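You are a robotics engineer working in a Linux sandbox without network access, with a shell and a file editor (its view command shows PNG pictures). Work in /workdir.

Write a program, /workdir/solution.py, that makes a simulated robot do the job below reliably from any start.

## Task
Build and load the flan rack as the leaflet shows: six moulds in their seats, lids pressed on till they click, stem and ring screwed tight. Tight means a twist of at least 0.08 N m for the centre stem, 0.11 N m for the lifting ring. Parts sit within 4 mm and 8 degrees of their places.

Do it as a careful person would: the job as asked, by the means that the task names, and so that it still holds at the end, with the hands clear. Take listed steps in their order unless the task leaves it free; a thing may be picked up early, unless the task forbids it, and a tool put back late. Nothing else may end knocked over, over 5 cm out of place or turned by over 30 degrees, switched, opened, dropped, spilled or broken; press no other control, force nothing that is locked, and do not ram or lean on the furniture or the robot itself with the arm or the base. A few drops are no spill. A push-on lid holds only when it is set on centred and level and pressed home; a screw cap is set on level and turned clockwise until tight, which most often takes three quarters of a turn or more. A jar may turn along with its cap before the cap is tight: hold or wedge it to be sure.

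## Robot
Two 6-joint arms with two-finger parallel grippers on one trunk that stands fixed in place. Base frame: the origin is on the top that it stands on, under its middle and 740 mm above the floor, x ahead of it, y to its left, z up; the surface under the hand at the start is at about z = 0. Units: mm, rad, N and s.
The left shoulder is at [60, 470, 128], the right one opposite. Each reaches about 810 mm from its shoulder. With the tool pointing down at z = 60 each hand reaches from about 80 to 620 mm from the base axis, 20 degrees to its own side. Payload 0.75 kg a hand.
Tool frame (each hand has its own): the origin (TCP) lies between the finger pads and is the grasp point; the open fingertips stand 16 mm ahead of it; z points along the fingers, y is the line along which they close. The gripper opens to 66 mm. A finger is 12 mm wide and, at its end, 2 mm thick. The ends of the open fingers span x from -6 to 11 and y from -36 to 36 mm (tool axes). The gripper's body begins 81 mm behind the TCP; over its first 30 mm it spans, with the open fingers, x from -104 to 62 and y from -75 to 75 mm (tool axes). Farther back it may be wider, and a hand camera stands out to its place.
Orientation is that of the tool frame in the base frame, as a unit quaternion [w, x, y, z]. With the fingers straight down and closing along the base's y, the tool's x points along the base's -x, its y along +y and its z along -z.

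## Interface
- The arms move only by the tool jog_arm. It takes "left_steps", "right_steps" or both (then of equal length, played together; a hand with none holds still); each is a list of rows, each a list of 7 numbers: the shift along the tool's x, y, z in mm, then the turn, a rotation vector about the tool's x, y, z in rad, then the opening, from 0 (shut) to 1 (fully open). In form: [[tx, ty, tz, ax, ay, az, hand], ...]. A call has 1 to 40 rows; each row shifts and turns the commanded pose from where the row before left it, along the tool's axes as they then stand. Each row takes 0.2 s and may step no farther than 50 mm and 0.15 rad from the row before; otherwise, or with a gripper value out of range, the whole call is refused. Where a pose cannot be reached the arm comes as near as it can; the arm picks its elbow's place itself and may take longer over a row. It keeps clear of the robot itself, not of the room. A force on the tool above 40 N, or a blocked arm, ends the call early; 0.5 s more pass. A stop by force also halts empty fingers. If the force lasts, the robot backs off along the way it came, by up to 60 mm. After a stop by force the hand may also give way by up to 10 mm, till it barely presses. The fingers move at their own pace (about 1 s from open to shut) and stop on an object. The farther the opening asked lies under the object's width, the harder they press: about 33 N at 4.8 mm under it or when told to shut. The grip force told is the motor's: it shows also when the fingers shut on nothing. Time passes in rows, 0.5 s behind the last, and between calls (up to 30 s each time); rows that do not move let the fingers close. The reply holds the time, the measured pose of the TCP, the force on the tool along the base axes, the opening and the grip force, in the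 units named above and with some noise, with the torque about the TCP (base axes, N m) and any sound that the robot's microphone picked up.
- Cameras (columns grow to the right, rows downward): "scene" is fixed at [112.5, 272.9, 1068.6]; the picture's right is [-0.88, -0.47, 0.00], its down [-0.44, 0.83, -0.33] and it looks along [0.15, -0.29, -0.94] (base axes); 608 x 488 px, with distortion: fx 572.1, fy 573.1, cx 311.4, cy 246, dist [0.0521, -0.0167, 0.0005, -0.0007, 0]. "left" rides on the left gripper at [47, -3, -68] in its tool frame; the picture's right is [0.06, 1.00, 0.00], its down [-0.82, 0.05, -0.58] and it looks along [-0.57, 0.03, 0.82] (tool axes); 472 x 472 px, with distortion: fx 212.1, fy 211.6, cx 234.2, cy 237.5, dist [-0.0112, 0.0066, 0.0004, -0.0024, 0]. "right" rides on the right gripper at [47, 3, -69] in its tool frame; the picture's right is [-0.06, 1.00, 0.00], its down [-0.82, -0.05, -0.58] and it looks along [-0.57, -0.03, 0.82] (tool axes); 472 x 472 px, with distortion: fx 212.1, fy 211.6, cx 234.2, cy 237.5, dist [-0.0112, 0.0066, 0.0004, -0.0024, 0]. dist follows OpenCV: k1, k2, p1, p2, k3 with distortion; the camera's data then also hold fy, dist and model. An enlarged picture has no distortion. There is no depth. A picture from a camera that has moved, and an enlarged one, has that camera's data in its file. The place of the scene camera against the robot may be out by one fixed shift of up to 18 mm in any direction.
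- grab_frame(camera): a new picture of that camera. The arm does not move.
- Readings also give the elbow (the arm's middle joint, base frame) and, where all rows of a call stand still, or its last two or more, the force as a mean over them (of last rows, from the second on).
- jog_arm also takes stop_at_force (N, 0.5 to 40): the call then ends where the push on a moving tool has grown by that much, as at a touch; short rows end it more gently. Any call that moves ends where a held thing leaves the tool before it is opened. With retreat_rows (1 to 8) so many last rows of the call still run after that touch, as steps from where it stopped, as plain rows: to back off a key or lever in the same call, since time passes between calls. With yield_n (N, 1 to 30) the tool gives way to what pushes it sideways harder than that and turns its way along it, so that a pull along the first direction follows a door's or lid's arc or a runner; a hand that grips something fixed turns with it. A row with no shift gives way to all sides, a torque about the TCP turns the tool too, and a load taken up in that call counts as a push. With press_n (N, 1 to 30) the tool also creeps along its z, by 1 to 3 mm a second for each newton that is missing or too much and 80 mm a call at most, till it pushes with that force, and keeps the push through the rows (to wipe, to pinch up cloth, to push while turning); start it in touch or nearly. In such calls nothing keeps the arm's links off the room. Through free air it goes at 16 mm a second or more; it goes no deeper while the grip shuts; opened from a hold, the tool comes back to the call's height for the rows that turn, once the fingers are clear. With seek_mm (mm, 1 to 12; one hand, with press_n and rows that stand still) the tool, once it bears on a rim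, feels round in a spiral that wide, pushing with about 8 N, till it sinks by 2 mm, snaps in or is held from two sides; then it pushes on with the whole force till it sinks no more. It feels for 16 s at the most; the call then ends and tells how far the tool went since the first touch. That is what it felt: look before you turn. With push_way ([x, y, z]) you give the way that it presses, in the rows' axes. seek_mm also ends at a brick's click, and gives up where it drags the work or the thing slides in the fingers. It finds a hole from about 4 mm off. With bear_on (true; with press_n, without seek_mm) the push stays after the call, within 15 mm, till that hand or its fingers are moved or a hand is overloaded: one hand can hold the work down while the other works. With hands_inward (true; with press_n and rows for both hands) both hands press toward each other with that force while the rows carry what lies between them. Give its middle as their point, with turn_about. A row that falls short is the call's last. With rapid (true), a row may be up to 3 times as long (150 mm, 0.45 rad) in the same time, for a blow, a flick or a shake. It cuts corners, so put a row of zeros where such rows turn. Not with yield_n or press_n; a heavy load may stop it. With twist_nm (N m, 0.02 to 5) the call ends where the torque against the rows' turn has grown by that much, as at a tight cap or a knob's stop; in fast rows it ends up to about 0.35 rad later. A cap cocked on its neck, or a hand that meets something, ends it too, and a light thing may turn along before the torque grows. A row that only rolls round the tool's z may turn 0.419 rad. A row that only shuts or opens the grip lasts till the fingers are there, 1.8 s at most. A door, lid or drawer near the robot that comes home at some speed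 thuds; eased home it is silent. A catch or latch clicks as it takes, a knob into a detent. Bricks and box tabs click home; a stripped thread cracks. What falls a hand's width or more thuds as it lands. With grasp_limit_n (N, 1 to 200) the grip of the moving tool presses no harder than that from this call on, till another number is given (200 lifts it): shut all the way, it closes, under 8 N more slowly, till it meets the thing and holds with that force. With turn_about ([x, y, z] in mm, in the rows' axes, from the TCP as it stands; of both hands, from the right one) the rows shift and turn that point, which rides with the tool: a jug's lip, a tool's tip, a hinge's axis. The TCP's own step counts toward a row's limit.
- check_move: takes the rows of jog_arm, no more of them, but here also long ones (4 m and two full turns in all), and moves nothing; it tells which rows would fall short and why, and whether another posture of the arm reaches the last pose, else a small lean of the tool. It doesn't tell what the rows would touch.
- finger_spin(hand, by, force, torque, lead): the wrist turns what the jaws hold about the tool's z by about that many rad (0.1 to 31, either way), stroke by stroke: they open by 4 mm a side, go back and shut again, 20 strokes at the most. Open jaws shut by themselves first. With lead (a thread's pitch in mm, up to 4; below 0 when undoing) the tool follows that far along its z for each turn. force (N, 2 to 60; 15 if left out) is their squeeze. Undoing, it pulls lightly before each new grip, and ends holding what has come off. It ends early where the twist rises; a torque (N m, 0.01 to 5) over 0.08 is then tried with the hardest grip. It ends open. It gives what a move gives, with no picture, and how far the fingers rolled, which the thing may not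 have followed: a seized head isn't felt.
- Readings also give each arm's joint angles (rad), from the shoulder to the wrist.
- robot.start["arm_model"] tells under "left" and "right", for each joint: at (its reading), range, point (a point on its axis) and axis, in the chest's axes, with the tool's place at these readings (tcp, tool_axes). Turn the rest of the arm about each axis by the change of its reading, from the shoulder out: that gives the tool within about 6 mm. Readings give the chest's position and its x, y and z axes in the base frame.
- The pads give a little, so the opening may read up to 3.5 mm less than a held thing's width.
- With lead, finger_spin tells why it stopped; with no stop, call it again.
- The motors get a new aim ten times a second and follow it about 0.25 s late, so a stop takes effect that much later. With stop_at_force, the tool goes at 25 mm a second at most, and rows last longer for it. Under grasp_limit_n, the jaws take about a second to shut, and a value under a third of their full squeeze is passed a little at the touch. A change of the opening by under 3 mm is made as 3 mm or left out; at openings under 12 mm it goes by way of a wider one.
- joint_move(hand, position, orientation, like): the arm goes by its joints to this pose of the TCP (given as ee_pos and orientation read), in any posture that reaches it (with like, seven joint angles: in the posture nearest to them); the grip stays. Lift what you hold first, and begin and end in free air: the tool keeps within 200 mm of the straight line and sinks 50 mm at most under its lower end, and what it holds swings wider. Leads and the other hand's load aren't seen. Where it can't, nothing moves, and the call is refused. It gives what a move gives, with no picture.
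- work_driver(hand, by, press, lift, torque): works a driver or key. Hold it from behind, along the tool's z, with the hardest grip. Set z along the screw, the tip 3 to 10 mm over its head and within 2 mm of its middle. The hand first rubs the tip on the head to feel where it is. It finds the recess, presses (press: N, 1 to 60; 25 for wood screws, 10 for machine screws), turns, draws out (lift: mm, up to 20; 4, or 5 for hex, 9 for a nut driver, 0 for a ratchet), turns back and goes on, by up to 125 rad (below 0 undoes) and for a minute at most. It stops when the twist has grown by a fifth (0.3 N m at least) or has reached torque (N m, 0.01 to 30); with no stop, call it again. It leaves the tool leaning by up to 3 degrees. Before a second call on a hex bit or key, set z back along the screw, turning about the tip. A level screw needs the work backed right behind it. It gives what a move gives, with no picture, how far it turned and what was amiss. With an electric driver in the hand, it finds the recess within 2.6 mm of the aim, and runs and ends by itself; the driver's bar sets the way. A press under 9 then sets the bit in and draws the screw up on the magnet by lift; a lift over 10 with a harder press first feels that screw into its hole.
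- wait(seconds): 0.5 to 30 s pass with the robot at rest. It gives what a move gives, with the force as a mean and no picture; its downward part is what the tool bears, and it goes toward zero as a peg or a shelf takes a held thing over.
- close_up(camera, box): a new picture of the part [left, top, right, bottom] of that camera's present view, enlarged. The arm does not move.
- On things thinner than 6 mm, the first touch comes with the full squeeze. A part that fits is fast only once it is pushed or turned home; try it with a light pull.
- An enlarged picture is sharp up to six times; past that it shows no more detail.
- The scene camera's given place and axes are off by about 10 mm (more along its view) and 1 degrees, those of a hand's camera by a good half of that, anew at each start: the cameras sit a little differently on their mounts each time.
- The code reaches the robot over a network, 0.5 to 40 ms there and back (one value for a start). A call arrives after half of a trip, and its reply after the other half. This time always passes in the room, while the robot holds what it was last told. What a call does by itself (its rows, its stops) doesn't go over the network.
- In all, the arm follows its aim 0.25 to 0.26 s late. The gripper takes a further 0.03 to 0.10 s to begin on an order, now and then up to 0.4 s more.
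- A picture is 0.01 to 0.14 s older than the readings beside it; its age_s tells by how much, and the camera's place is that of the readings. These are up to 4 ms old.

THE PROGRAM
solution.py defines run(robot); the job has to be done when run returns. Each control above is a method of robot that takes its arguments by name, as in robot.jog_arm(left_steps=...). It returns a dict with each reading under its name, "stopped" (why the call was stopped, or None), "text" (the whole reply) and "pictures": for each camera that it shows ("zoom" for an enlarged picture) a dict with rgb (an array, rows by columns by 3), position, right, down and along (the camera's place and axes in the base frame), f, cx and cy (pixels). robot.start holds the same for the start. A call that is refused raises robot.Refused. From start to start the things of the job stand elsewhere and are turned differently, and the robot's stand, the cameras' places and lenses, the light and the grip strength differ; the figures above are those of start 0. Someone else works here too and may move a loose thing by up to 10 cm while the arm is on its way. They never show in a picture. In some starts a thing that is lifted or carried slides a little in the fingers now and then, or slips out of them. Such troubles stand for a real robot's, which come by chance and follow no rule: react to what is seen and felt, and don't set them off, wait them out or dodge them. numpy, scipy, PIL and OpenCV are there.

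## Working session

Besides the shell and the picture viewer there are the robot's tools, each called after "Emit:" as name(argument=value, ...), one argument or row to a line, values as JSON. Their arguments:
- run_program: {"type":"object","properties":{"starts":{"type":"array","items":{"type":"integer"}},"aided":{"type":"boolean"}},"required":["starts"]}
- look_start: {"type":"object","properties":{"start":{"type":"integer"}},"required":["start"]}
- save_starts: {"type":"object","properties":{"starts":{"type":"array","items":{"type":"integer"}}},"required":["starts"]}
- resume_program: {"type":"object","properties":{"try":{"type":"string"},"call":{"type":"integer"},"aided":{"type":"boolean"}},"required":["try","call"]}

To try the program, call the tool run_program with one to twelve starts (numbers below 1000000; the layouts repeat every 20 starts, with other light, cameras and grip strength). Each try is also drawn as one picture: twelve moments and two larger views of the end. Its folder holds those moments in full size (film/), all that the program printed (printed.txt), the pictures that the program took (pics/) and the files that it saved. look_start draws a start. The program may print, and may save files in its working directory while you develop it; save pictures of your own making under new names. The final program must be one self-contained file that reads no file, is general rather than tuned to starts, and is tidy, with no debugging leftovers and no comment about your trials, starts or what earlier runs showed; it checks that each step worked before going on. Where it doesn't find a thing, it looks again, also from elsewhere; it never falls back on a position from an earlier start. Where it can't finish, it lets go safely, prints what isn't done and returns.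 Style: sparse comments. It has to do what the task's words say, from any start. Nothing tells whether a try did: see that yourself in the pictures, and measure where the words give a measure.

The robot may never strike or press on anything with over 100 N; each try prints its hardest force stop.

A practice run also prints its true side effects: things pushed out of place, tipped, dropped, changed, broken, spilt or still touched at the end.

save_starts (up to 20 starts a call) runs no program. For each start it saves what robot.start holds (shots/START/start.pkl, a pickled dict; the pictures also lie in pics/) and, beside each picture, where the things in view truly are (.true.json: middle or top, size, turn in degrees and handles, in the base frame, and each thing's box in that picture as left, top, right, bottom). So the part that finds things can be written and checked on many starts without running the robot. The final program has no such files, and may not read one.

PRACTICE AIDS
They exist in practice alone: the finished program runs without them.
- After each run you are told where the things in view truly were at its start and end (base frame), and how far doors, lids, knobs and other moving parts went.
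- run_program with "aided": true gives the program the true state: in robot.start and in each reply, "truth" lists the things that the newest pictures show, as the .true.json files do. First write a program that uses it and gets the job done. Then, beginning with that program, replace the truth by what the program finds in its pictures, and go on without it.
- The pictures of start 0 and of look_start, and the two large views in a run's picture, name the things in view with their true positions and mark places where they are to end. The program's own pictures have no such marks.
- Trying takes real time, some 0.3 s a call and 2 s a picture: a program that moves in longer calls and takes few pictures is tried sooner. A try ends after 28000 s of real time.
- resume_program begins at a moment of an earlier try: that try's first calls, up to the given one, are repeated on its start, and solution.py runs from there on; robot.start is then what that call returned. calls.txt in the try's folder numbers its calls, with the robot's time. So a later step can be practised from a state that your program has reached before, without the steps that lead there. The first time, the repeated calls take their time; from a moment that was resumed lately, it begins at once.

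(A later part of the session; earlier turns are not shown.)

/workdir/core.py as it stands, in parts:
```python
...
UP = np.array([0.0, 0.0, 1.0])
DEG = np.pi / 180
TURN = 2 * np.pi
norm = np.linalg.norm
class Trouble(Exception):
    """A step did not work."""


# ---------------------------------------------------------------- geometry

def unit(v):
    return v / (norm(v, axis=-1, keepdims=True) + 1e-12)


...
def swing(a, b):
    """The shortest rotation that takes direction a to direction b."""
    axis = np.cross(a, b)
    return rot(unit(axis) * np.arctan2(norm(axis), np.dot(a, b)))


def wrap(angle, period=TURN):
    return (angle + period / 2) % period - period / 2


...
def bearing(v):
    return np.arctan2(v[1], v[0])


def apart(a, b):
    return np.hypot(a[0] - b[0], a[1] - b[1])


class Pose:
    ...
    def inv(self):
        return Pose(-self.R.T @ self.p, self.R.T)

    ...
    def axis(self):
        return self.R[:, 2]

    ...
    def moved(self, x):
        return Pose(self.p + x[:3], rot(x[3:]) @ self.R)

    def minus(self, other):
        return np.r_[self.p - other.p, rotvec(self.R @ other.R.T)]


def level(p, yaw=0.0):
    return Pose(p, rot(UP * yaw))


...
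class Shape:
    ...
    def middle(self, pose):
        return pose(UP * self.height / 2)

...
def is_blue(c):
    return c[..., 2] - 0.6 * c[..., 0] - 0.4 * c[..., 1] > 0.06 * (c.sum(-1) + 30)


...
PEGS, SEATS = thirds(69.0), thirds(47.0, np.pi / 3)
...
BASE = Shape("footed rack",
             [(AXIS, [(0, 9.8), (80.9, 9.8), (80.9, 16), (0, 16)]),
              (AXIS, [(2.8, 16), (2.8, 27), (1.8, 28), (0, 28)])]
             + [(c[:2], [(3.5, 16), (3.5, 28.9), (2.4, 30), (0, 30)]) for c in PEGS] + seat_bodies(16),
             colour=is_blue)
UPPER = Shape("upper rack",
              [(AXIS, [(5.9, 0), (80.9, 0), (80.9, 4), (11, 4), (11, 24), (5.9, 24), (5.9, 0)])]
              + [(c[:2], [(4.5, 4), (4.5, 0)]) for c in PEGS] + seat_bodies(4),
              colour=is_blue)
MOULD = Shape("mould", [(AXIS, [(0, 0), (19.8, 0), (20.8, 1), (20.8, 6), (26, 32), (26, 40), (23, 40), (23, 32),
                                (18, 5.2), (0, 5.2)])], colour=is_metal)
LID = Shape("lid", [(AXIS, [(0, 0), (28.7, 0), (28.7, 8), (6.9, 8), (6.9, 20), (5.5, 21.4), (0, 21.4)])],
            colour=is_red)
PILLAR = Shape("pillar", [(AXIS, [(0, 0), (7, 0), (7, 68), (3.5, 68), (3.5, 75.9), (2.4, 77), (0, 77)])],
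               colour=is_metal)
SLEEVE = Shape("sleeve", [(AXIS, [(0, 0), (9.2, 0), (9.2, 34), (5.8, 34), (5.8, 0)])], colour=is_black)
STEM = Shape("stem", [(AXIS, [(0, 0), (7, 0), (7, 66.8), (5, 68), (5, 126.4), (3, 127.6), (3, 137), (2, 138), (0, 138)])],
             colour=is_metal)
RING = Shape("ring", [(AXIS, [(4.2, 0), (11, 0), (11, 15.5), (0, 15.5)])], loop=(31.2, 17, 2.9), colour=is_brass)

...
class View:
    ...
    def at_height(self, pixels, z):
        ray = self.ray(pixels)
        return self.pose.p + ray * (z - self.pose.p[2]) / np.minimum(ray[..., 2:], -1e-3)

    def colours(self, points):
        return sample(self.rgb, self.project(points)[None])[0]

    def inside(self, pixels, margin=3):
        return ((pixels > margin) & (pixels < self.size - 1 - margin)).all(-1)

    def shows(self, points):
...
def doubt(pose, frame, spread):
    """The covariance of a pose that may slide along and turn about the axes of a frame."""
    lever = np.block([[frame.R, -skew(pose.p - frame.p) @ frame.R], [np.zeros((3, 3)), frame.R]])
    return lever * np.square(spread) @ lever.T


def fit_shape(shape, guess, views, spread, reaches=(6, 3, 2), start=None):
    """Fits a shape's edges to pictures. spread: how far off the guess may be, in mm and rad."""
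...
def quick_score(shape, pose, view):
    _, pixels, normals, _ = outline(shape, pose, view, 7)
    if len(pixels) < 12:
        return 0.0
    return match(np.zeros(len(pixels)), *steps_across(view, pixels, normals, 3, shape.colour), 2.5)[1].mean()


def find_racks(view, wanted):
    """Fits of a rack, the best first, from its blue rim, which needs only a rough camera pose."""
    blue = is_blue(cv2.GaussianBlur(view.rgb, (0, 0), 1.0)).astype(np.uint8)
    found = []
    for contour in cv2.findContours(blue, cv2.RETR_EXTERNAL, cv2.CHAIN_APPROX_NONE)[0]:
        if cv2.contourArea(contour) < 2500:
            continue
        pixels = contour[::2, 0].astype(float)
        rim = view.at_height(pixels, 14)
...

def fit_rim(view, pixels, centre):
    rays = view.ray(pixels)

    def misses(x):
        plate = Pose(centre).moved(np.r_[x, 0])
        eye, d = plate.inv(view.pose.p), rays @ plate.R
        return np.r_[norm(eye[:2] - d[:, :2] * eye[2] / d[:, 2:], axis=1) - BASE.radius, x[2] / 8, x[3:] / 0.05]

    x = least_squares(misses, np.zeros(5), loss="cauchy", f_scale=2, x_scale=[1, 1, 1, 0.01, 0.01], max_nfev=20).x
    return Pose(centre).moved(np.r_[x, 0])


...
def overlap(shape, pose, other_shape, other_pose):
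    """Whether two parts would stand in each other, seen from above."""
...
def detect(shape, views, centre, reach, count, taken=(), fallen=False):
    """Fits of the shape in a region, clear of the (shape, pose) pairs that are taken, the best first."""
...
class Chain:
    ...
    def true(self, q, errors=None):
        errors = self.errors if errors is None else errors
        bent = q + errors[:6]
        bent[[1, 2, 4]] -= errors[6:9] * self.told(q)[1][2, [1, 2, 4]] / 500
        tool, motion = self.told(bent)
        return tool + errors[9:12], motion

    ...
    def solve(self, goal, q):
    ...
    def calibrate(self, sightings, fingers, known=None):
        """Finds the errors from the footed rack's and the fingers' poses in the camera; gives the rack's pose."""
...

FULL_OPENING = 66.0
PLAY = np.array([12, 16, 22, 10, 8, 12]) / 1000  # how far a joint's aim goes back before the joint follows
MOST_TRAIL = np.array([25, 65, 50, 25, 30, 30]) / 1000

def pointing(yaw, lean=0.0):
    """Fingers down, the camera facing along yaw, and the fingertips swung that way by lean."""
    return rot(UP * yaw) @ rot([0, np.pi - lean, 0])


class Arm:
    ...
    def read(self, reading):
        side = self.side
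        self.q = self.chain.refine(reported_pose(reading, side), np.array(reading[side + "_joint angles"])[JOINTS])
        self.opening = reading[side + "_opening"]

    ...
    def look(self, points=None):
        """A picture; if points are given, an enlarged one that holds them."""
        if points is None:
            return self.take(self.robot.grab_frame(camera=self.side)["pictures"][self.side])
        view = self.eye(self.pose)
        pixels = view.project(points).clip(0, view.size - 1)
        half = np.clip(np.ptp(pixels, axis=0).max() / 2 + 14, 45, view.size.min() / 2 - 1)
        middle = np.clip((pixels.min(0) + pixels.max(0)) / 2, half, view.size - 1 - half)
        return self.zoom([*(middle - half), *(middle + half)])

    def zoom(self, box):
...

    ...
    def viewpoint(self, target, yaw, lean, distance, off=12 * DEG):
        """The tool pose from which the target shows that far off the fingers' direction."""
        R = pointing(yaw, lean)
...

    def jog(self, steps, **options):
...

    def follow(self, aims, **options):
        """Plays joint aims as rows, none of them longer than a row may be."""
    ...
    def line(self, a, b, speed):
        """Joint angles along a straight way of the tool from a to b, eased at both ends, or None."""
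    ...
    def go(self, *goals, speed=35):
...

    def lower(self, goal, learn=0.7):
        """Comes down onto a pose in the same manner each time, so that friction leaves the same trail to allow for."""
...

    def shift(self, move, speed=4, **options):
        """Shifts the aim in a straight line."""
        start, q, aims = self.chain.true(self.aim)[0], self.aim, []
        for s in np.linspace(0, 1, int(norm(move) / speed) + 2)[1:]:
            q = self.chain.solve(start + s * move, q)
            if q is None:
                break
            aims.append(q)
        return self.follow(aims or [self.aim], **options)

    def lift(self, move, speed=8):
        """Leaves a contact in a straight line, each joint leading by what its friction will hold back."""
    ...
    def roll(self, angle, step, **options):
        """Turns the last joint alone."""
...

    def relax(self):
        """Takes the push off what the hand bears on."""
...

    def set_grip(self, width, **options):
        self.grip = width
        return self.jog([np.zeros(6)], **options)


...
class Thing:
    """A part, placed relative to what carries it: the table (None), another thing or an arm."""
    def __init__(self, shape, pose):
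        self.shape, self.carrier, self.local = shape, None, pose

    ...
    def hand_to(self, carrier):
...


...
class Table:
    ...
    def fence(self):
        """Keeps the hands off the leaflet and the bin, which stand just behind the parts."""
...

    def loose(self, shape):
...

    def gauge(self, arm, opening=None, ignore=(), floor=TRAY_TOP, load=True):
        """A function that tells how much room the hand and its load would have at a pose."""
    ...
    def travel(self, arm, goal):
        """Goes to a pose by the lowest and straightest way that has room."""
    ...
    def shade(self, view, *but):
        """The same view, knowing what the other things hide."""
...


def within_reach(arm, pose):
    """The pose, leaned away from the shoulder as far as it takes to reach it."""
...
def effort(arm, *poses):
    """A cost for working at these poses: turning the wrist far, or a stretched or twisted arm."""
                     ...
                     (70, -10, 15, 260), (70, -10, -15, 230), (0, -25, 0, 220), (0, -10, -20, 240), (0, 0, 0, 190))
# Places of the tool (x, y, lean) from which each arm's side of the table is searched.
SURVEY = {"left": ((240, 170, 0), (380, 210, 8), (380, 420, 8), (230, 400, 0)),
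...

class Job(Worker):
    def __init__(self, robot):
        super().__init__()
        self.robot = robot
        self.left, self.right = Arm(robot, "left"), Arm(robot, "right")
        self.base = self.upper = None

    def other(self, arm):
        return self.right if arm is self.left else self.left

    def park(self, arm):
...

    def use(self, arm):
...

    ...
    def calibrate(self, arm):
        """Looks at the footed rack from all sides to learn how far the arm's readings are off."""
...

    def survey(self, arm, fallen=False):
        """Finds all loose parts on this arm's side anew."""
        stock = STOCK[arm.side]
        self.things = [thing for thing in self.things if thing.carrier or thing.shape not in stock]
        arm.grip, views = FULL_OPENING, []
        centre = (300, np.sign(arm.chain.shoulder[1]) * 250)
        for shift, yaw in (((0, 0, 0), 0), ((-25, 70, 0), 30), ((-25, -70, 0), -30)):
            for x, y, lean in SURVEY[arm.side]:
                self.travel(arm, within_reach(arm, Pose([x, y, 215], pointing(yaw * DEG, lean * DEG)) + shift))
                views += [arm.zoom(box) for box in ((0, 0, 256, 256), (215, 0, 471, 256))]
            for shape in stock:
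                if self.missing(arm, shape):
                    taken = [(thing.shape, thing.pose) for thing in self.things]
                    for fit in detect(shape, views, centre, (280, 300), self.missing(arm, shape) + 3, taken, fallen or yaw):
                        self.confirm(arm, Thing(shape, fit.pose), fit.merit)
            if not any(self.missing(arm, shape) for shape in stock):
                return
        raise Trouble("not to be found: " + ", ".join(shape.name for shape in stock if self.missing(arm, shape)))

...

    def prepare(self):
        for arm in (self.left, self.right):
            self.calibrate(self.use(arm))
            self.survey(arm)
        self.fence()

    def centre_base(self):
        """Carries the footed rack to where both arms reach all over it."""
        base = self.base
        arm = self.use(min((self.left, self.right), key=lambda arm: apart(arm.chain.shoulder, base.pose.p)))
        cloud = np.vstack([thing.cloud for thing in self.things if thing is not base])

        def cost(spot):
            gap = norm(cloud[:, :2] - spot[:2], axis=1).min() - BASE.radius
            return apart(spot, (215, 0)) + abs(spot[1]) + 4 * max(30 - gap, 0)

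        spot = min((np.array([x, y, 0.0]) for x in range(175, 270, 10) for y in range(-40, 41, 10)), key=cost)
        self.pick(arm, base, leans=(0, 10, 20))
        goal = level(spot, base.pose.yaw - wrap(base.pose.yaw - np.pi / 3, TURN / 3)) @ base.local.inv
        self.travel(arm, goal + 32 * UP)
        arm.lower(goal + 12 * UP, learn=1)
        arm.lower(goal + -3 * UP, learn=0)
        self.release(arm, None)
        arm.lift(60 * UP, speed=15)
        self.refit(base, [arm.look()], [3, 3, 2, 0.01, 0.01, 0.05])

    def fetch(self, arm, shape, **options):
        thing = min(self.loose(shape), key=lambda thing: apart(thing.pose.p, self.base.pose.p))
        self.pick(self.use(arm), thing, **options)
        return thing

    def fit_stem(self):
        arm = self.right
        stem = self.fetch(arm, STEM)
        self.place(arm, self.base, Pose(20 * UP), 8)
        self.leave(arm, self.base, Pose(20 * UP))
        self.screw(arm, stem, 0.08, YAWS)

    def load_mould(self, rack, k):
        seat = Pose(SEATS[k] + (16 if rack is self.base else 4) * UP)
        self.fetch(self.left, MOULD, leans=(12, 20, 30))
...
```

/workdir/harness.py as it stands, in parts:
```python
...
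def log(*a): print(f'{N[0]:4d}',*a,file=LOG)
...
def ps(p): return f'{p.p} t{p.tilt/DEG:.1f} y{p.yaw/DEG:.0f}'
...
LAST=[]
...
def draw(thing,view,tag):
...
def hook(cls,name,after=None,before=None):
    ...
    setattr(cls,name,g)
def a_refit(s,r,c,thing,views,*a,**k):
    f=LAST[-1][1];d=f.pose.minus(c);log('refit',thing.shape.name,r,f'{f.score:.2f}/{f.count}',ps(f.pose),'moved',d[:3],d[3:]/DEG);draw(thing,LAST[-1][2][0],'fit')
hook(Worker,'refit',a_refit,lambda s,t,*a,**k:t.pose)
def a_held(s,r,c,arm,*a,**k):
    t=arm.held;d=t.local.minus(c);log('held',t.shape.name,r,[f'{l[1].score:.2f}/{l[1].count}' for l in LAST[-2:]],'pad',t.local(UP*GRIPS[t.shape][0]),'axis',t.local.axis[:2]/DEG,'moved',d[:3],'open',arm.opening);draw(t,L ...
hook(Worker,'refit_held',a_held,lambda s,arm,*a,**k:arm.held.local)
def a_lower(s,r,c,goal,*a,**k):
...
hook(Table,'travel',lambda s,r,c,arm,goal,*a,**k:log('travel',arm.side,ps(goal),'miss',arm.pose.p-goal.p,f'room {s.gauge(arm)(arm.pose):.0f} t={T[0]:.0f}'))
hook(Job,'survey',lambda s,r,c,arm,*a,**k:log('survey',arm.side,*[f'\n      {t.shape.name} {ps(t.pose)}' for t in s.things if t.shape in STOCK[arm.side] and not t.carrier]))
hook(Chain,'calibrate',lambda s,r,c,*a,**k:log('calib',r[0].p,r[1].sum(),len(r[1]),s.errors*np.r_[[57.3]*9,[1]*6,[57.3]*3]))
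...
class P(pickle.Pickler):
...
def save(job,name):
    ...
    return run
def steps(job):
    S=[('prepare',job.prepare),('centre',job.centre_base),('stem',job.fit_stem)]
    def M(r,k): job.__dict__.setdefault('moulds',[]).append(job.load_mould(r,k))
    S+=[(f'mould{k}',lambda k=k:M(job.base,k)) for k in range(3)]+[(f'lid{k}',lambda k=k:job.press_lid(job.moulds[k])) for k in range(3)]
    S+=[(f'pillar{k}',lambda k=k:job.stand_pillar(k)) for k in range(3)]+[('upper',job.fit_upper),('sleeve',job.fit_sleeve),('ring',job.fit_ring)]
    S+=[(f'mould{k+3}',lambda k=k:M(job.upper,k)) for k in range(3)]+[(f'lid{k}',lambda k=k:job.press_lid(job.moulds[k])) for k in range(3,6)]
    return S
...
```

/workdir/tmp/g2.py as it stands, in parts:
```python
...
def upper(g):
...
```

View /workdir/tmp/m1.png

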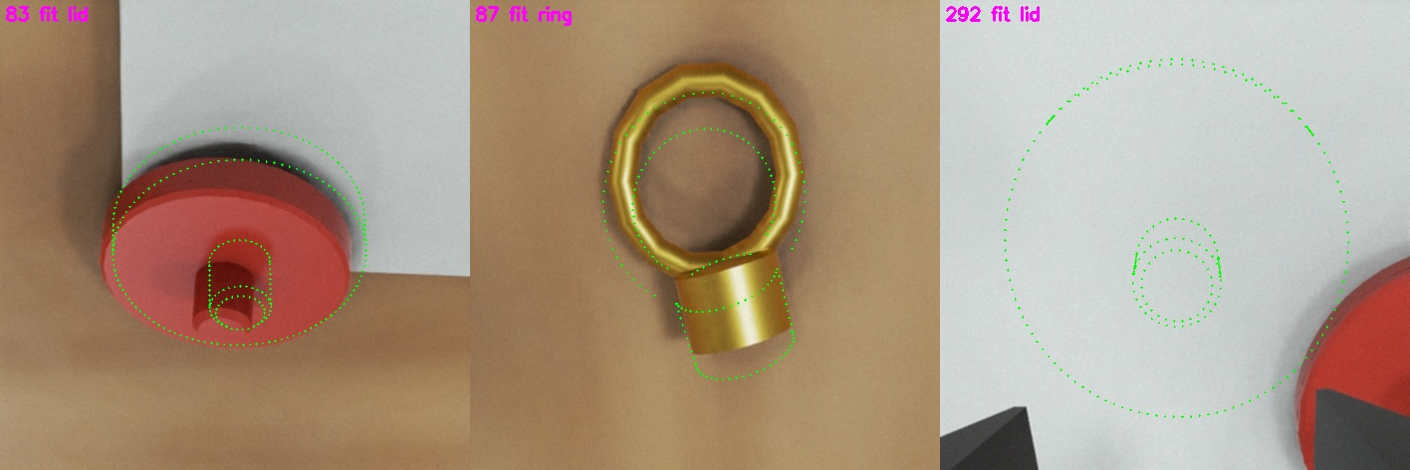

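```bash
cd /workdir; python3 - <<'E'
def sub(f,a,b):
    s=open(f).read();assert s.count(a)==1,(f,a,s.count(a));open(f,'w').write(s.replace(a,b))
sub('src/c_parts.py','''[(4.2, 0), (11, 0), (11, 15.5), (0, 15.5)])], loop=(31.2, 17, 2.9), colour=is_brass)''','''[(4.2, 0), (11, 0), (11, 15), (9.2, 16.2), (0, 16.2)])], loop=(31.3, 17.1, 2.8),
             colour=is_brass)''')
sub('src/g_arm.py','''        half = np.clip(np.ptp(pixels, axis=0).max() / 2 + 14, 45, view.size.min() / 2 - 1)
''','''        least = max(45, 12000 / norm(points.mean(0) - view.pose.p))
        half = min(max(np.ptp(pixels, axis=0).max() / 2 + 14, least), view.size.min() / 2 - 1)
''')
sub('src/g_arm.py','''    def shift(self, move, speed=4, **options):
        """Shifts the aim in a straight line."""
        start, q, aims = self.chain.true(self.aim)[0], self.aim, []
        for s in np.linspace(0, 1, int(norm(move) / speed) + 2)[1:]:
            q = self.chain.solve(start + s * move, q)
            if q is None:
                break
            aims.append(q)
        return self.follow(aims or [self.aim], **options)
''','''    def shift(self, move, speed=4, turn=0.0):
        """Shifts the aim in a straight line, and turns it about the upright through the pads."""
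        start, q, aims = self.chain.true(self.aim)[0], self.aim, []
        pivot = Pose(start(PAD))
        for s in np.linspace(0, 1, int(max(norm(move) / speed, abs(turn) / 0.025)) + 2)[1:]:
            q = self.chain.solve(pivot @ level(s * move, s * turn) @ pivot.inv @ start, q)
            if q is None:
                break
            aims.append(q)
        return self.follow(aims or [self.aim])
''')
sub('src/g_arm.py','''FULL_OPENING = 66.0
''','''FULL_OPENING = 66.0
PAD = np.array([2.5, 0, 10])  # where the fingers bear on a part
''')
sub('src/g_arm.py','''    def set_grip(self, width, **options):
        self.grip = width
        return self.jog([np.zeros(6)], **options)''','''    def set_grip(self, width):
        self.grip = width
        self.jog([np.zeros(6)])''')
s=open('src/e_find.py').read()
a=s.index('def find_racks');b=s.index('def fit_rim')
s=s[:a]+'''def find_plates(view, height):
    """Poses of round blue plates at about that height, from their rims; the camera's pose may be rough."""
    blue = is_blue(cv2.GaussianBlur(view.rgb, (0, 0), 1.0)).astype(np.uint8)
    for contour in cv2.findContours(blue, cv2.RETR_EXTERNAL, cv2.CHAIN_APPROX_NONE)[0]:
        if cv2.contourArea(contour) < 2500:
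            continue
        pixels = contour[::2, 0].astype(float)
        rim = view.at_height(pixels, height)
        inward = unit(np.cross(UP, np.roll(rim, -4, 0) - np.roll(rim, 4, 0)))
        votes = rim + BASE.radius * inward
        free = view.inside(pixels) & (norm(rim - view.pose.p, axis=1) < 600)
        for _ in range(2):
            close = (norm(votes[:, None] - votes, axis=2) < 20) & free & free[:, None]
            chosen = close[close.sum(1).argmax()]
            if chosen.sum() < 30:
                break
            free &= ~chosen
            yield fit_rim(view, pixels[chosen], votes[chosen].mean(0))


def find_racks(view, wanted):
    """Fits of the empty footed or upper rack, the best first."""
    found = []
    for plate in find_plates(view, 14):
        fits = {}
        for shape, top in DECK.items():
            guesses = [plate @ level(-top * UP, yaw) for yaw in np.arange(0, 120, 8) * DEG]
            guess = max(guesses, key=lambda pose: quick_score(shape, pose, view))
            fits[shape] = fit_shape(shape, guess, [view], [5, 5, 8, 0.06, 0.06, 0.08], (8, 5, 3, 2))
        pins = fits[BASE].pose(np.array([0 * UP, *PEGS]) + 26 * UP)
        bright = (view.colours(pins).min(1) > 100) & view.shows(pins)
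        shape = BASE if fits[BASE].score + 0.03 * (bright.sum() - 1.5) > fits[UPPER].score else UPPER
        if shape is wanted and fits[shape].score > 0.33 and fits[shape].count > 150:
            found.append(fits[shape])
    return sorted(found, key=lambda fit: -fit.merit)


'''+s[b:]
open('src/e_find.py','w').write(s)
open('src/c_parts.py','a').write("DECK = {BASE: 16, UPPER: 4}  # the height of each rack's top face\n")
E
cat > src/i_eyes.py <<'E'


# ---------------------------------------------------------------- keeping track of things

# For each part: the height at which the pads take it, its width there, and the opening to come with.
GRIPS = {BASE: (23.5, 5.6, 24), UPPER: (15.5, 22, 42), MOULD: (34, 52, 66), LID: (16, 14, 36),
         PILLAR: (57, 14, 36), STEM: (60, 14, 34), SLEEVE: (24, 18.4, 38), RING: (8, 22, 56)}
# Places of the tool (x, y, lean) from which each arm's side of the table is searched.
SURVEY = {"left": ((240, 170, 0), (380, 210, 8), (380, 420, 8), (230, 400, 0)),
          "right": ((110, -190, 0), (250, -170, 0), (350, -130, 22), (370, -360, 22), (240, -390, 0))}
STOCK = {"left": {MOULD: 6, PILLAR: 3}, "right": {UPPER: 1, LID: 6, STEM: 1, SLEEVE: 1, RING: 1}}


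def crowding(gap):
    return 0.1 * (18 - min(gap, 18)) ** 2


def tipping(thing, angle):
    """How far a thing may be tilted from what is believed: a slender one that stands, hardly at all."""
    return 0.025 if thing.shape in (PILLAR, STEM, BASE) and thing.pose.tilt < 0.1 else angle


class Watcher(Table):
    base = upper = None

    @property
    def tier(self):
        return self.upper or self.base

    def refit(self, thing, view, spread, least=0.25):
        """Updates a standing thing from a picture; False if it isn't there."""
        shape, guess, view = thing.shape, thing.pose, self.shade(view, thing)
        cover = doubt(guess, Pose(shape.middle(guess)), spread)
        reach = np.clip(2 * max(spread[:3]) * view.f[0] / norm(shape.middle(guess) - view.pose.p), 8, 36)
        reaches = np.geomspace(reach, 2, 4 + (reach > 16))
        fit = fit_shape(shape, guess, [view], cover, reaches)
        if fit.score < 0.36:
            starts = np.random.default_rng(0).multivariate_normal(np.zeros(6), cover, 8)
            fit = max([fit] + [fit_shape(shape, guess, [view], cover, reaches, guess.moved(x)) for x in starts],
                      key=lambda fit: fit.merit)
        log_fit(thing, fit, view)
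        if fit.score < least or fit.count < 25:
            return False
        thing.pose = fit.pose
        return True

    def refit_held(self, arm, view):
        """Updates how the held part sits in the fingers; False if it has gone."""
        thing, view = arm.held, self.shade(view, arm.held)
        firm, slid = (fit_shape(thing.shape, thing.pose, [view], doubt(thing.pose, arm.pose @ Pose(PAD), spread), reaches)
                      for spread, reaches in (([1, 0.3, 1, 0.01, 0.025, 0.02], (6, 3, 2)),
                                              ([4, 0.5, 5, 0.02, 0.15, 0.05], (24, 12, 6, 3, 2))))
        fit = slid if slid.score > firm.score + 0.04 else firm
        if fit.score > 0.2:
            thing.pose = fit.pose
        return fit.score > 0.2

    @staticmethod
    def holds(arm, thing):
        return abs(arm.opening - GRIPS[thing.shape][1] + 1.5) < 4

    def check_held(self, arm, view=None):
        if not self.holds(arm, arm.held) or not self.refit_held(arm, view or arm.look(arm.held.cloud)):
            raise Trouble(f"the {arm.held.shape.name} slipped")

    def move_rack(self, pose):
        """Puts the whole rack where its top tier has that pose."""
        self.base.pose = pose @ self.upper.local.inv if self.upper else pose

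    def sees_rack(self, view, slack=2.5):
        """Updates the whole rack from a picture of its top tier."""
        tier, local = self.tier, self.tier.local
        if not self.refit(tier, view, [slack, slack, 1.5, 0.012, 0.012, slack / 100]):
            return False
        pose, tier.local = tier.pose, local
        self.move_rack(pose)
        return True

    def check_rack(self, view):
        if not self.sees_rack(view):
            raise Trouble("the rack is not where it was")

    def find_rack(self, arm):
        """Looks at the rack from above, and for it if it has been moved."""
        tier, was, deck = self.tier, self.tier.pose, DECK[self.tier.shape]

        def likeness(pose):
            self.move_rack(pose)
            return quick_score(tier.shape, pose, self.shade(view, tier))

        for turn in (0, 1, -1):
            view = self.inspect(arm, tier, turn)
            if self.sees_rack(view):
                return view
            view = arm.look()
            poses = [level([*plate.p[:2], was.p[2]], was.yaw + yaw) for plate in find_plates(view, was.p[2] + deck)
                     if apart(plate.p, was.p) < 125 for yaw in np.arange(-56, 60, 8) * DEG]
            if poses:
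                self.move_rack(max(poses, key=likeness))
                if self.sees_rack(view, 5):
                    return self.inspect(arm, tier, turn)
            self.move_rack(was)
        raise Trouble("the rack is not to be seen")

    def inspect(self, arm, thing, turn=0.0):
        """A picture of a thing from above, out of the way of everything."""
        target, room = thing.shape.middle(thing.pose), self.gauge(arm)
        out = bearing(target - arm.chain.shoulder) + turn
        height = max(180, target[2] + 130)

        def spot(yaw, lean):
            poses = (arm.viewpoint(target, out + yaw * DEG, lean * DEG, distance, (0 if arm.held else 10) * DEG)
                     for distance in range(170, 500, 15))
            return next((pose for pose in poses if pose.p[2] > height), Pose())

        def cost(way):
            pose = spot(*way)
            if not 70 < pose.p[0] < 380:
                return np.inf
            return effort(arm, pose) + crowding(room(pose) - 8) + 0.04 * abs(way[0]) + 0.2 * abs(way[1] - 8)

        self.travel(arm, spot(*min(itertools.product((0, -30, 30, -70, 70, -110, 110), (8, -8, 16, 24, 34, 44)), key=cost)))
        return arm.look(thing.cloud)

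    def missing(self, arm, shape):
        return STOCK[arm.side][shape] - sum(thing.shape is shape for thing in self.things)

    def survey(self, arm, fallen=False):
        """Finds all loose parts on this arm's side anew."""
        stock, views = STOCK[arm.side], []
        centre = (300, np.sign(arm.chain.shoulder[1]) * 250)
        arm.grip = FULL_OPENING
        for shift, yaw in (((0, 0, 0), 0), ((-25, 70, 0), 30), ((-25, -70, 0), -30)):
            for x, y, lean in SURVEY[arm.side]:
                self.travel(arm, within_reach(arm, Pose([x, y, 215], pointing(yaw * DEG, lean * DEG)) + shift))
                views += [arm.zoom(box) for box in ((0, 0, 256, 256), (215, 0, 471, 256))]
            if not yaw:
                self.things = [thing for thing in self.things if thing.carrier or thing.shape not in stock]
            for shape in stock:
                if self.missing(arm, shape):
                    taken = [(thing.shape, thing.pose) for thing in self.things]
                    for fit in detect(shape, views, centre, (280, 300), self.missing(arm, shape) + 3, taken, fallen or yaw):
                        self.confirm(arm, Thing(shape, fit.pose), fit.merit)
            if not any(self.missing(arm, shape) for shape in stock):
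                return
        raise Trouble("not to be found: " + ", ".join(shape.name for shape in stock if self.missing(arm, shape)))

    def confirm(self, arm, thing, merit):
        """Adds a find to the things, a doubtful one only after a closer look."""
        if merit > 0.12 and self.missing(arm, thing.shape):
            tip = tipping(thing, 0.18)
            if merit > 0.42 or self.refit(thing, self.inspect(arm, thing), [5, 5, 3, tip, tip, 0.15], 0.33):
                if not any(overlap(thing.shape, thing.pose, other.shape, other.pose) for other in self.loose(thing.shape)):
                    self.things.append(thing)
E
cat > src/j_hands.py <<'E'


# ---------------------------------------------------------------- picking and placing

ON_AXIS = np.array([0.5, 0, 10])  # where the fingers take a part that the wrist is to turn
YAWS = np.arange(0, 360, 15) * DEG
ROLL_END = 2.8
# For each part: the heights over its seat at which it first meets its guide and at which the fit gets close,
# and how far off it may be there.
ENTRIES = {STEM: (8, 8, 0.8), MOULD: (5, 5, 1.3), LID: (4.5, 4.5, 0.6), PILLAR: (14, 14, 0.8),
           UPPER: (70, 60, 0.7), SLEEVE: (46, 36, 0.7), RING: (8, 8, 0.7)}


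class Worker(Watcher):
    def grasp_pose(self, thing, yaw, lean, pad=PAD):
        R = pointing(0, lean)
        return thing.pose @ level(UP * GRIPS[thing.shape][0], yaw) @ Pose(-R @ pad, R)

    def holds_on(self, thing, leans):
        """The ways (yaw, lean) to take a thing as it stands or lies."""
        if thing.pose.tilt < 45 * DEG:
            return list(itertools.product(YAWS, np.array(leans) * DEG))
        flat = bearing(thing.pose.R.T @ UP)
        ways = itertools.product((flat, flat + np.pi), np.r_[-75:-45:5, 50:80:5] * DEG)
        return [way for way in ways if self.grasp_pose(thing, *way).axis[2] < -np.cos(38 * DEG)]

    def pick(self, arm, thing, leans=(0, 10, 20, 30)):
        """Takes a thing, after a close look at it, and lifts it a little."""
        height, _, opening = GRIPS[thing.shape]
        room = self.gauge(arm, opening, ignore=[thing], floor=-30)

        def cost(way):
            poses = [self.grasp_pose(thing, *way) + rise * UP for rise in (0, 20, 45)]
            return effort(arm, *poses[::2]) + 30 * abs(way[1]) + crowding(min(map(room, poses)))

        way = min(self.holds_on(thing, leans), key=cost)
        arm.grip = opening
        self.travel(arm, self.grasp_pose(thing, *way) + 45 * UP)
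        tip = tipping(thing, 0.08)
        for rise, slack in ((24, 5), (0, 2)):
            if not self.refit(thing, arm.look(thing.cloud), [slack, slack, 2, tip, tip, 0.05]):
                raise Lost(thing)
            goal = self.grasp_pose(thing, *way)
            arm.lower(goal + rise * UP, learn=1 if rise else 0.7)
        self.shut_on(arm, thing, goal)
        arm.held, thing.home = thing, thing.pose
        thing.hand_to(arm)
        # The fingers centre the part and square it to their faces.
        centre = thing.local(UP * height) * [1, 0, 1]
        R = swing(thing.local.axis, unit(thing.local.axis * [1, 0, 1])) @ thing.local.R
        thing.local = Pose(centre - R[:, 2] * height, R)
        arm.lift(34 * UP)
        self.check_held(arm)

    def shut_on(self, arm, thing, goal):
        for _ in range(3):
            if (np.abs(goal.inv(arm.pose(PAD)) - PAD) < [1.2, 1.5, 2]).all():
                break
            arm.lower(goal)
        arm.set_grip(0)
        if not self.holds(arm, thing):
            arm.set_grip(GRIPS[thing.shape][2])
            raise Trouble(f"the fingers missed the {thing.shape.name}")

    def set_down(self, arm, pose):
        """Sets the held part down loose."""
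        thing = arm.held
        goal = pose @ thing.local.inv
        self.travel(arm, goal + 36 * UP)
        arm.lower(goal + 18 * UP, learn=1)
        arm.lower(goal + 3 * UP)
        self.sink(arm, lambda: thing.pose.p[2] - pose.p[2] + 3)
        self.release(arm, None)
        arm.lift(60 * UP, speed=15)

    def place(self, arm, support, seat):
        """Sets the held part on a seat of the support."""
        thing = arm.held
        first, close, slack = ENTRIES[thing.shape]
        room = self.gauge(arm, GRIPS[thing.shape][2], floor=0, load=False)

        def tool(height):
            return support.pose @ seat @ level(height * UP, yaw) @ thing.local.inv

        def offset():
            return (support.pose @ seat).inv(thing.pose.p)

        def look():
            view = arm.look(np.vstack([self.tier.cloud, thing.cloud]))
            self.check_held(arm, view)
            if thing.shape is not UPPER:
                self.check_rack(view)

        if norm(offset()[:2]) < 4 and offset()[2] < close and self.push_home(arm, support, seat):
            return
        costs = {}
        for yaw in YAWS[::8] if thing.shape is UPPER else YAWS:
            poses = [tool(height) for height in (0, first + 10, first + 32)]
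            costs[yaw] = effort(arm, *poses) + crowding(min(map(room, poses)))
        yaw = min(costs, key=costs.get)
        log("yaw", yaw / DEG, costs[yaw])
        outward = (support.pose(seat.p) - self.base.pose.p) * [0.6, 0.6, 0]
        self.travel(arm, tool(first + 32) + outward * bool(self.upper))
        look()
        arm.lower(tool(first + 18), learn=1)
        for _ in range(3):
            look()
            for attempt in range(7):
                arm.lower(tool(close + 4))
                x, y, height = offset()
                if np.hypot(x, y) < slack + 0.1 * attempt and close + 1 < height < close + 7:
                    break
            log("offset", attempt, np.array([x, y, height]))
            if self.push_home(arm, support, seat):
                return
            arm.relax()
            arm.lift((first + 18 - offset()[2]) * UP)
        raise Trouble(f"the {thing.shape.name} doesn't go into its place")

    def sink(self, arm, height, near=3.2):
        """Lowers the held part till its height is gone; False if it sticks on the way."""
        idle = 0
        while height() > 1.2 and idle < (14 if height() > 20 else 8 if height() > near else 2):
            before = height()
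            step = np.clip(before, 3, 10)
            arm.shift(-step * UP, speed=2.5)
            idle = idle + step if before - height() < 0.3 * step else 0
            log("sink", round(before, 1), round(height(), 1))
        return height() < near

    def push_home(self, arm, support, seat):
        thing = arm.held

        def height():
            return (support.pose @ seat).inv(thing.pose.p)[2]

        if thing.shape is LID:
            return self.sink(arm, lambda: height() - 1, 2.8) and self.snap(arm)
        if thing.shape is not UPPER:
            return self.sink(arm, height)
        if not self.sink(arm, lambda: height() - 13):
            return False
        arm.shift(0 * UP, turn=wrap(support.pose.yaw - thing.pose.yaw, TURN / 3))
        # If the upper rack lands on the pillars' pins, it is turned to and fro till they find their holes.
        home = self.sink(arm, height)
        for turn in np.array([2.5, -5, 7.5, -10, 12.5, -15]) * DEG:
            if not home:
                log("JIGGLE", height())
                arm.shift(0 * UP, turn=turn)
                home = height() < 7 and self.sink(arm, height)
        return home

    def snap(self, arm):
        """Pushes down, a little harder each time, till it clicks."""
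        for _ in range(14):
            reply = arm.shift(-3 * UP, speed=1.5)
            if any(word in reply["text"] for word in ("snap", "click")):
                return True
            if reply["stopped"] or reply[arm.side + "_ft_force"][2] > 35:
                break
        return False

    def release(self, arm, carrier):
        thing = arm.held
        arm.relax()
        thing.hand_to(carrier)
        arm.held = None
        arm.set_grip(GRIPS[thing.shape][2])

    def leave(self, arm, support, seat):
        """Lets go, backs off and sees that the part sits in its place."""
        thing = arm.held
        self.release(arm, support)
        thing.local = seat @ level(0 * UP, thing.local.yaw)
        arm.lift(30 * unit(UP - arm.pose.axis))
        view = arm.look(np.vstack([self.tier.cloud, thing.cloud]))
        if thing.shape is not UPPER:
            self.sees_rack(view)
        seen = self.refit(thing, view, [1.2, 1.2, 4, 0.03, 0.03, 0.04])
        x, y, z = thing.local.p - seat.p
        log("seated", thing.shape.name, thing.local.p - seat.p, thing.local.tilt / DEG)
        if not seen or np.hypot(x, y) > 3 or z > 3.5 or thing.local.tilt > 4 * DEG:
            thing.hand_to(None)
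            raise Trouble(f"the {thing.shape.name} is not in its place")
        if thing.shape is MOULD:
            self.centre_mould(thing, view)
        return thing

    def centre_mould(self, mould, view):
        """Measures where, within the play of its seat, a mould stands."""
        mould.local = level([*mould.local.p[:2], DECK[mould.carrier.shape]], mould.local.yaw)
        self.refit(mould, view, [1.2, 1.2, 0.1, 0.002, 0.002, 0.01])

    def regrip(self, arm, thing):
        """Takes a screwed part anew, with the wrist wound back."""
        arm.grip = GRIPS[thing.shape][2]
        options = [(arm.chain.reach(self.grasp_pose(thing, yaw, 0, ON_AXIS)), yaw)
                   for yaw in (YAWS[::12] if thing.shape is RING else YAWS)]
        yaw = min((q[5], yaw) for q, yaw in options if q is not None and q[5] > -ROLL_END)[1]
        above = self.grasp_pose(thing, yaw, 0, ON_AXIS) + 18 * UP
        if apart(arm.pose.p, above.p) < 8 and arm.pose.axis[2] < -0.995:
            arm.lift((above.p - arm.pose.p)[2] * UP)
            arm.roll(arm.chain.reach(above, margin=0)[5] - arm.aim[5], 0.35)
        else:
            self.travel(arm, above + 40 * UP)
            arm.go(above)
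        view = arm.look()
        self.check_rack(view)
        if not self.refit(thing, view, [0.5, 0.5, 2, 0.01, 0.01, 0.1]):
            raise Trouble(f"the {thing.shape.name} is not in its place")
        log("screwed", thing.local.p)
        goal = self.grasp_pose(thing, yaw, 0, ON_AXIS)
        arm.lower(goal)
        self.shut_on(arm, thing, goal)
        arm.shift(-4 * UP)

    def find_loop(self, arm, ring):
        """Sees how the ring is turned, since the fingers may have slipped on it."""
        view = self.shade(arm.look(ring.cloud), ring)
        ring.pose = max((ring.pose @ level(0 * UP, yaw) for yaw in np.arange(-90, 90, 5) * DEG),
                        key=lambda pose: quick_score(RING, pose, view))

    def screw(self, arm, thing, twist, home):
        """Turns a part clockwise, stroke by stroke, till it is down at its home height and takes that twist."""
        stops = 0
        for _ in range(24):
            self.regrip(arm, thing)
            start = arm.q[5]
            if stops:
                stopped = arm.roll(0.9, 0.03, twist_nm=twist + 0.01)["stopped"]
            else:
                stopped = arm.roll(ROLL_END - arm.aim[5], 0.16, twist_nm=0.06)["stopped"]
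            stops = stops + 1 if stopped else 0
            if stops > 1:
                # A stop lets the wrist spring back, so the last pull has none: the fingers slip before it can strip.
                arm.roll(0.4, 0.04)
                log("PULL", arm.robot.wait(seconds=0.5)[arm.side + "_wrist_torque"], (arm.aim - arm.q)[5])
            thing.local = thing.local @ level(0 * UP, start - arm.q[5])
            arm.relax()
            arm.set_grip(GRIPS[thing.shape][2])
            if thing.shape is RING:
                self.find_loop(arm, thing)
            if stops > (1 if thing.local.p[2] < home + 2 else 3):
                arm.lift(60 * UP)
                return
        raise Trouble(f"the {thing.shape.name} doesn't get tight")
E
python3 - <<'E'
s=open('/workdir/src/j_job.py').read()
head=s[:s.index('# Places of the tool')]
cls=s[s.index('class Job'):s.index('    def survey')].replace("        self.base = self.upper = None\n","")
tail='''    def prepare(self):
        for arm in (self.left, self.right):
            self.calibrate(self.use(arm))
            self.survey(arm)
        self.fence()

    def persist(self, arm, step, *args):
        """Does a step, and after trouble takes stock and does it again."""
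        for failures in range(1, 7):
            try:
                return step(self.use(arm), *args)
            except (Trouble, ValueError) as trouble:
                log("TROUBLE", repr(trouble))
                if failures == 6:
                    raise
                print(f"{trouble}: looking again")
                self.recover(arm, trouble, failures)

    def back_off(self, arm):
        """Rises clear, with empty fingers open; gives the part that has left them, if one has."""
        thing = arm.held
        arm.relax()
        if thing and not self.holds(arm, thing):
            self.things.remove(thing)
            arm.held = None
        if not arm.held:
            arm.set_grip(max(arm.grip, min(arm.opening + 20, FULL_OPENING)))
        arm.lift(np.clip(230 - arm.pose.p[2], 0, 70) * UP)
        return thing if thing and not arm.held else None

    def recover(self, arm, trouble, failures):
        dropped = self.back_off(arm)
        if arm.held and arm.held.shape is not STEM and (arm.held.shape in DECK or failures > 1):
            self.set_down(arm, arm.held.home)
        if dropped is self.base:
            dropped.carrier, dropped.local = None, level([*dropped.pose.p[:2], 0], dropped.pose.yaw)
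            self.things.append(dropped)
        view = self.find_rack(arm)
        for mould in self.things:
            if mould.shape is MOULD and mould.carrier is self.tier and not self.carried(mould):
                self.centre_mould(mould, view)
        if (dropped or getattr(trouble, "thing", None) or self.base) is not self.base:
            self.survey(arm, fallen=bool(dropped))

    def carried(self, support):
        return [thing for thing in self.things if thing.carrier is support]

    def centre_base(self, arm):
        """Carries the footed rack to where both arms reach all over it."""
        base = self.base
        cloud = np.vstack([thing.cloud for thing in self.things if thing is not base])

        def cost(spot):
            gap = norm(cloud[:, :2] - spot[:2], axis=1).min() - BASE.radius
            return apart(spot, (215, 0)) + abs(spot[1]) + 4 * max(30 - gap, 0)

        spot = min((np.array([x, y, 0.0]) for x in range(175, 270, 10) for y in range(-40, 41, 10)), key=cost)
        self.pick(arm, base, leans=(0, 10, 20))
        self.set_down(arm, level(spot, base.pose.yaw - wrap(base.pose.yaw - np.pi / 3, TURN / 3)))
        self.check_rack(arm.look())

    def install(self, arm, shape, support, seat):
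        """Fetches a part and leaves it on its seat."""
        if not arm.held:
            if shape is UPPER:
                self.find_rack(arm)
            thing = min(self.loose(shape), key=lambda thing: apart(thing.pose.p, support.pose(seat)))
            leaned = shape is MOULD or (shape is LID and self.upper)
            self.pick(arm, thing, (12, 20, 30) if leaned else (0, 10, 20, 30))
        self.place(arm, support, Pose(seat))
        return self.leave(arm, support, Pose(seat))

    def fit(self, shape, support, seat):
        arm = self.left if shape in STOCK["left"] else self.right
        return self.persist(arm, self.install, shape, support, seat)

    def fit_base(self):
        self.persist(min((self.left, self.right), key=lambda arm: apart(arm.chain.shoulder, self.base.pose.p)),
                     self.centre_base)

    def fit_stem(self):
        self.persist(self.right, self.screw, self.fit(STEM, self.base, 20 * UP), 0.08, 16)

    def fit_moulds(self):
        for seat in SEATS:
            self.fit(MOULD, self.tier, seat + DECK[self.tier.shape] * UP)

    def fit_lids(self):
        for mould in self.carried(self.tier):
            if mould.shape is MOULD:
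                self.fit(LID, mould, 35.5 * UP)

    def fit_pillars(self):
        for peg in PEGS:
            self.fit(PILLAR, self.base, peg + 16 * UP)

    def fit_upper(self):
        self.upper = self.fit(UPPER, self.base, 84 * UP)

    def fit_sleeve(self):
        self.fit(SLEEVE, self.upper, 24 * UP)

    def fit_ring(self):
        self.persist(self.right, self.screw, self.fit(RING, self.upper, 62 * UP), 0.11, 58)

    def steps(self):
        return [("finding the parts", self.prepare), ("setting out the footed rack", self.fit_base),
                ("the centre stem", self.fit_stem), ("the lower moulds", self.fit_moulds),
                ("the lower lids", self.fit_lids), ("the pillars", self.fit_pillars),
                ("the upper rack", self.fit_upper), ("the sleeve", self.fit_sleeve), ("the lifting ring", self.fit_ring),
                ("the upper moulds", self.fit_moulds), ("the upper lids", self.fit_lids)]

    def finish(self):
        """Puts back whatever is still held and takes both hands clear."""
        for arm in sorted((self.left, self.right), key=lambda arm: abs(arm.pose.p[1])):
            self.back_off(arm)
            if arm.held:
                self.set_down(arm, arm.held.home)
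            self.park(arm)


def run(robot):
    job = Job(robot)
    failures = (Trouble, ValueError, robot.Refused)
    steps = job.steps()
    try:
        while steps:
            steps[0][1]()
            steps.pop(0)
        print("The rack is built and loaded.")
    except failures as trouble:
        print(f"Stopped: {trouble}. Not done: {', '.join(name for name, _ in steps)}.")
    try:
        job.finish()
    except failures as trouble:
        print(f"The hands are not parked: {trouble}.")
'''
open('/workdir/src/k_job.py','w').write(head.rstrip('\n')+'\n\n\n'+cls+tail)
s=open('/workdir/src/a_base.py').read()
s=s.replace('''    """A step did not work."""
''','''    """A step did not work."""


class Lost(Trouble):
    def __init__(self, thing):
        super().__init__(f"the {thing.shape.name} is not where it was")
        self.thing = thing
''');open('/workdir/src/a_base.py','w').write(s)
s=open('/workdir/src/h_cell.py').read()
s=s.replace("self.shape, self.carrier, self.local = shape, None, pose","self.shape, self.carrier, self.local, self.home = shape, None, pose, pose");open('/workdir/src/h_cell.py','w').write(s)
s=open('/workdir/harness.py').read()
a=s.index("def a_refit");b=s.index("def a_held")
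s=s[:a]+'''os.makedirs('vw',exist_ok=True)
def keep(shape,pose,view,tag):
    v=copy.copy(view);v.rgb=cv2.imencode('.png',view.rgb.astype(np.uint8))[1];v.field=None
    with open(f'vw/{N[0]:04d}_{tag}_{shape.name.split()[0]}.pkl','wb') as f:P(f).dump((shape,pose,v))
def log_fit(thing,f,view):
    d=f.pose.minus(thing.pose);log('refit',thing.shape.name,'' if f.score>.33 else 'WEAK',f'{f.score:.2f}/{f.count}',ps(f.pose),'moved',d[:3],d[3:]/DEG);draw(Thing(thing.shape,f.pose),view,'fit');keep(thing.shape,thing.pose,view,'fit')
core.log_fit=log_fit
'''+s[b:]
s=s.replace("hook(Worker,'refit_held'","hook(Watcher,'refit_held'").replace("hook(Job,'survey'","hook(Watcher,'survey'").replace("draw(t,LAST[-1][2][0],'held')","draw(t,LAST[-1][2][0],'held');keep(t.shape,t.carrier.pose@c,LAST[-1][2][0],'held')")
s=s[:s.index("def steps(job)")]+'''NAMES='prepare centre stem moulds lids pillars upper sleeve ring moulds2 lids2'.split()
def play(job,after=None,until=None):
    S=list(zip(NAMES,[f for _,f in job.steps()]))
    for n,f in S[NAMES.index(after)+1 if after else 0:NAMES.index(until)+1 if until else None]:
        f();save(job,n)
    if not until: job.finish();print('DONE')
'''
open('/workdir/harness.py','w').write(s)
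E
mkdir -p tmp/old; mv src/i_hands.py src/j_job.py tmp/old/; ./build.sh; python3 -c "import core"; python3 -m pyflakes core.py 2>&1 | grep -v "log" | head
cat > sm.sh <<'E'
#!/bin/bash
for d in runs/$1*; do echo "== $d"; grep -E "${2:-CHECK|seated|JIGGLE|PULL|Trouble|Error|stopped|heard|False|TROUBLE|WEAK}" $d/log.txt | grep -Ev 'raise|except' | sed -E 's/(refit [a-z ]*WEAK [0-9./]*) .*/\1/; s/(WEAK 0)\.([0-9]{2})/\1,\2/; s/([0-9]\.[0-9])[0-9]+/\1/g; s/\[ +/[/g; s/ +/ /g; s/CHECKPOINT ([a-z0-9]*) t=/<\1>/; s/> jog_arm.*(heard|stopped)/\1/; s/stopped in row.*torque grew.*/twist/; s/^ ?([0-9]+) (seated|offset|heard: snap)/\2/; s/seated //; s/refit //' | cut -c1-120 | tr '\n' ';' | sed 's/heard: snap;/!/g'; echo; done
E
```

```text
python3.13: No module named pyflakes
```

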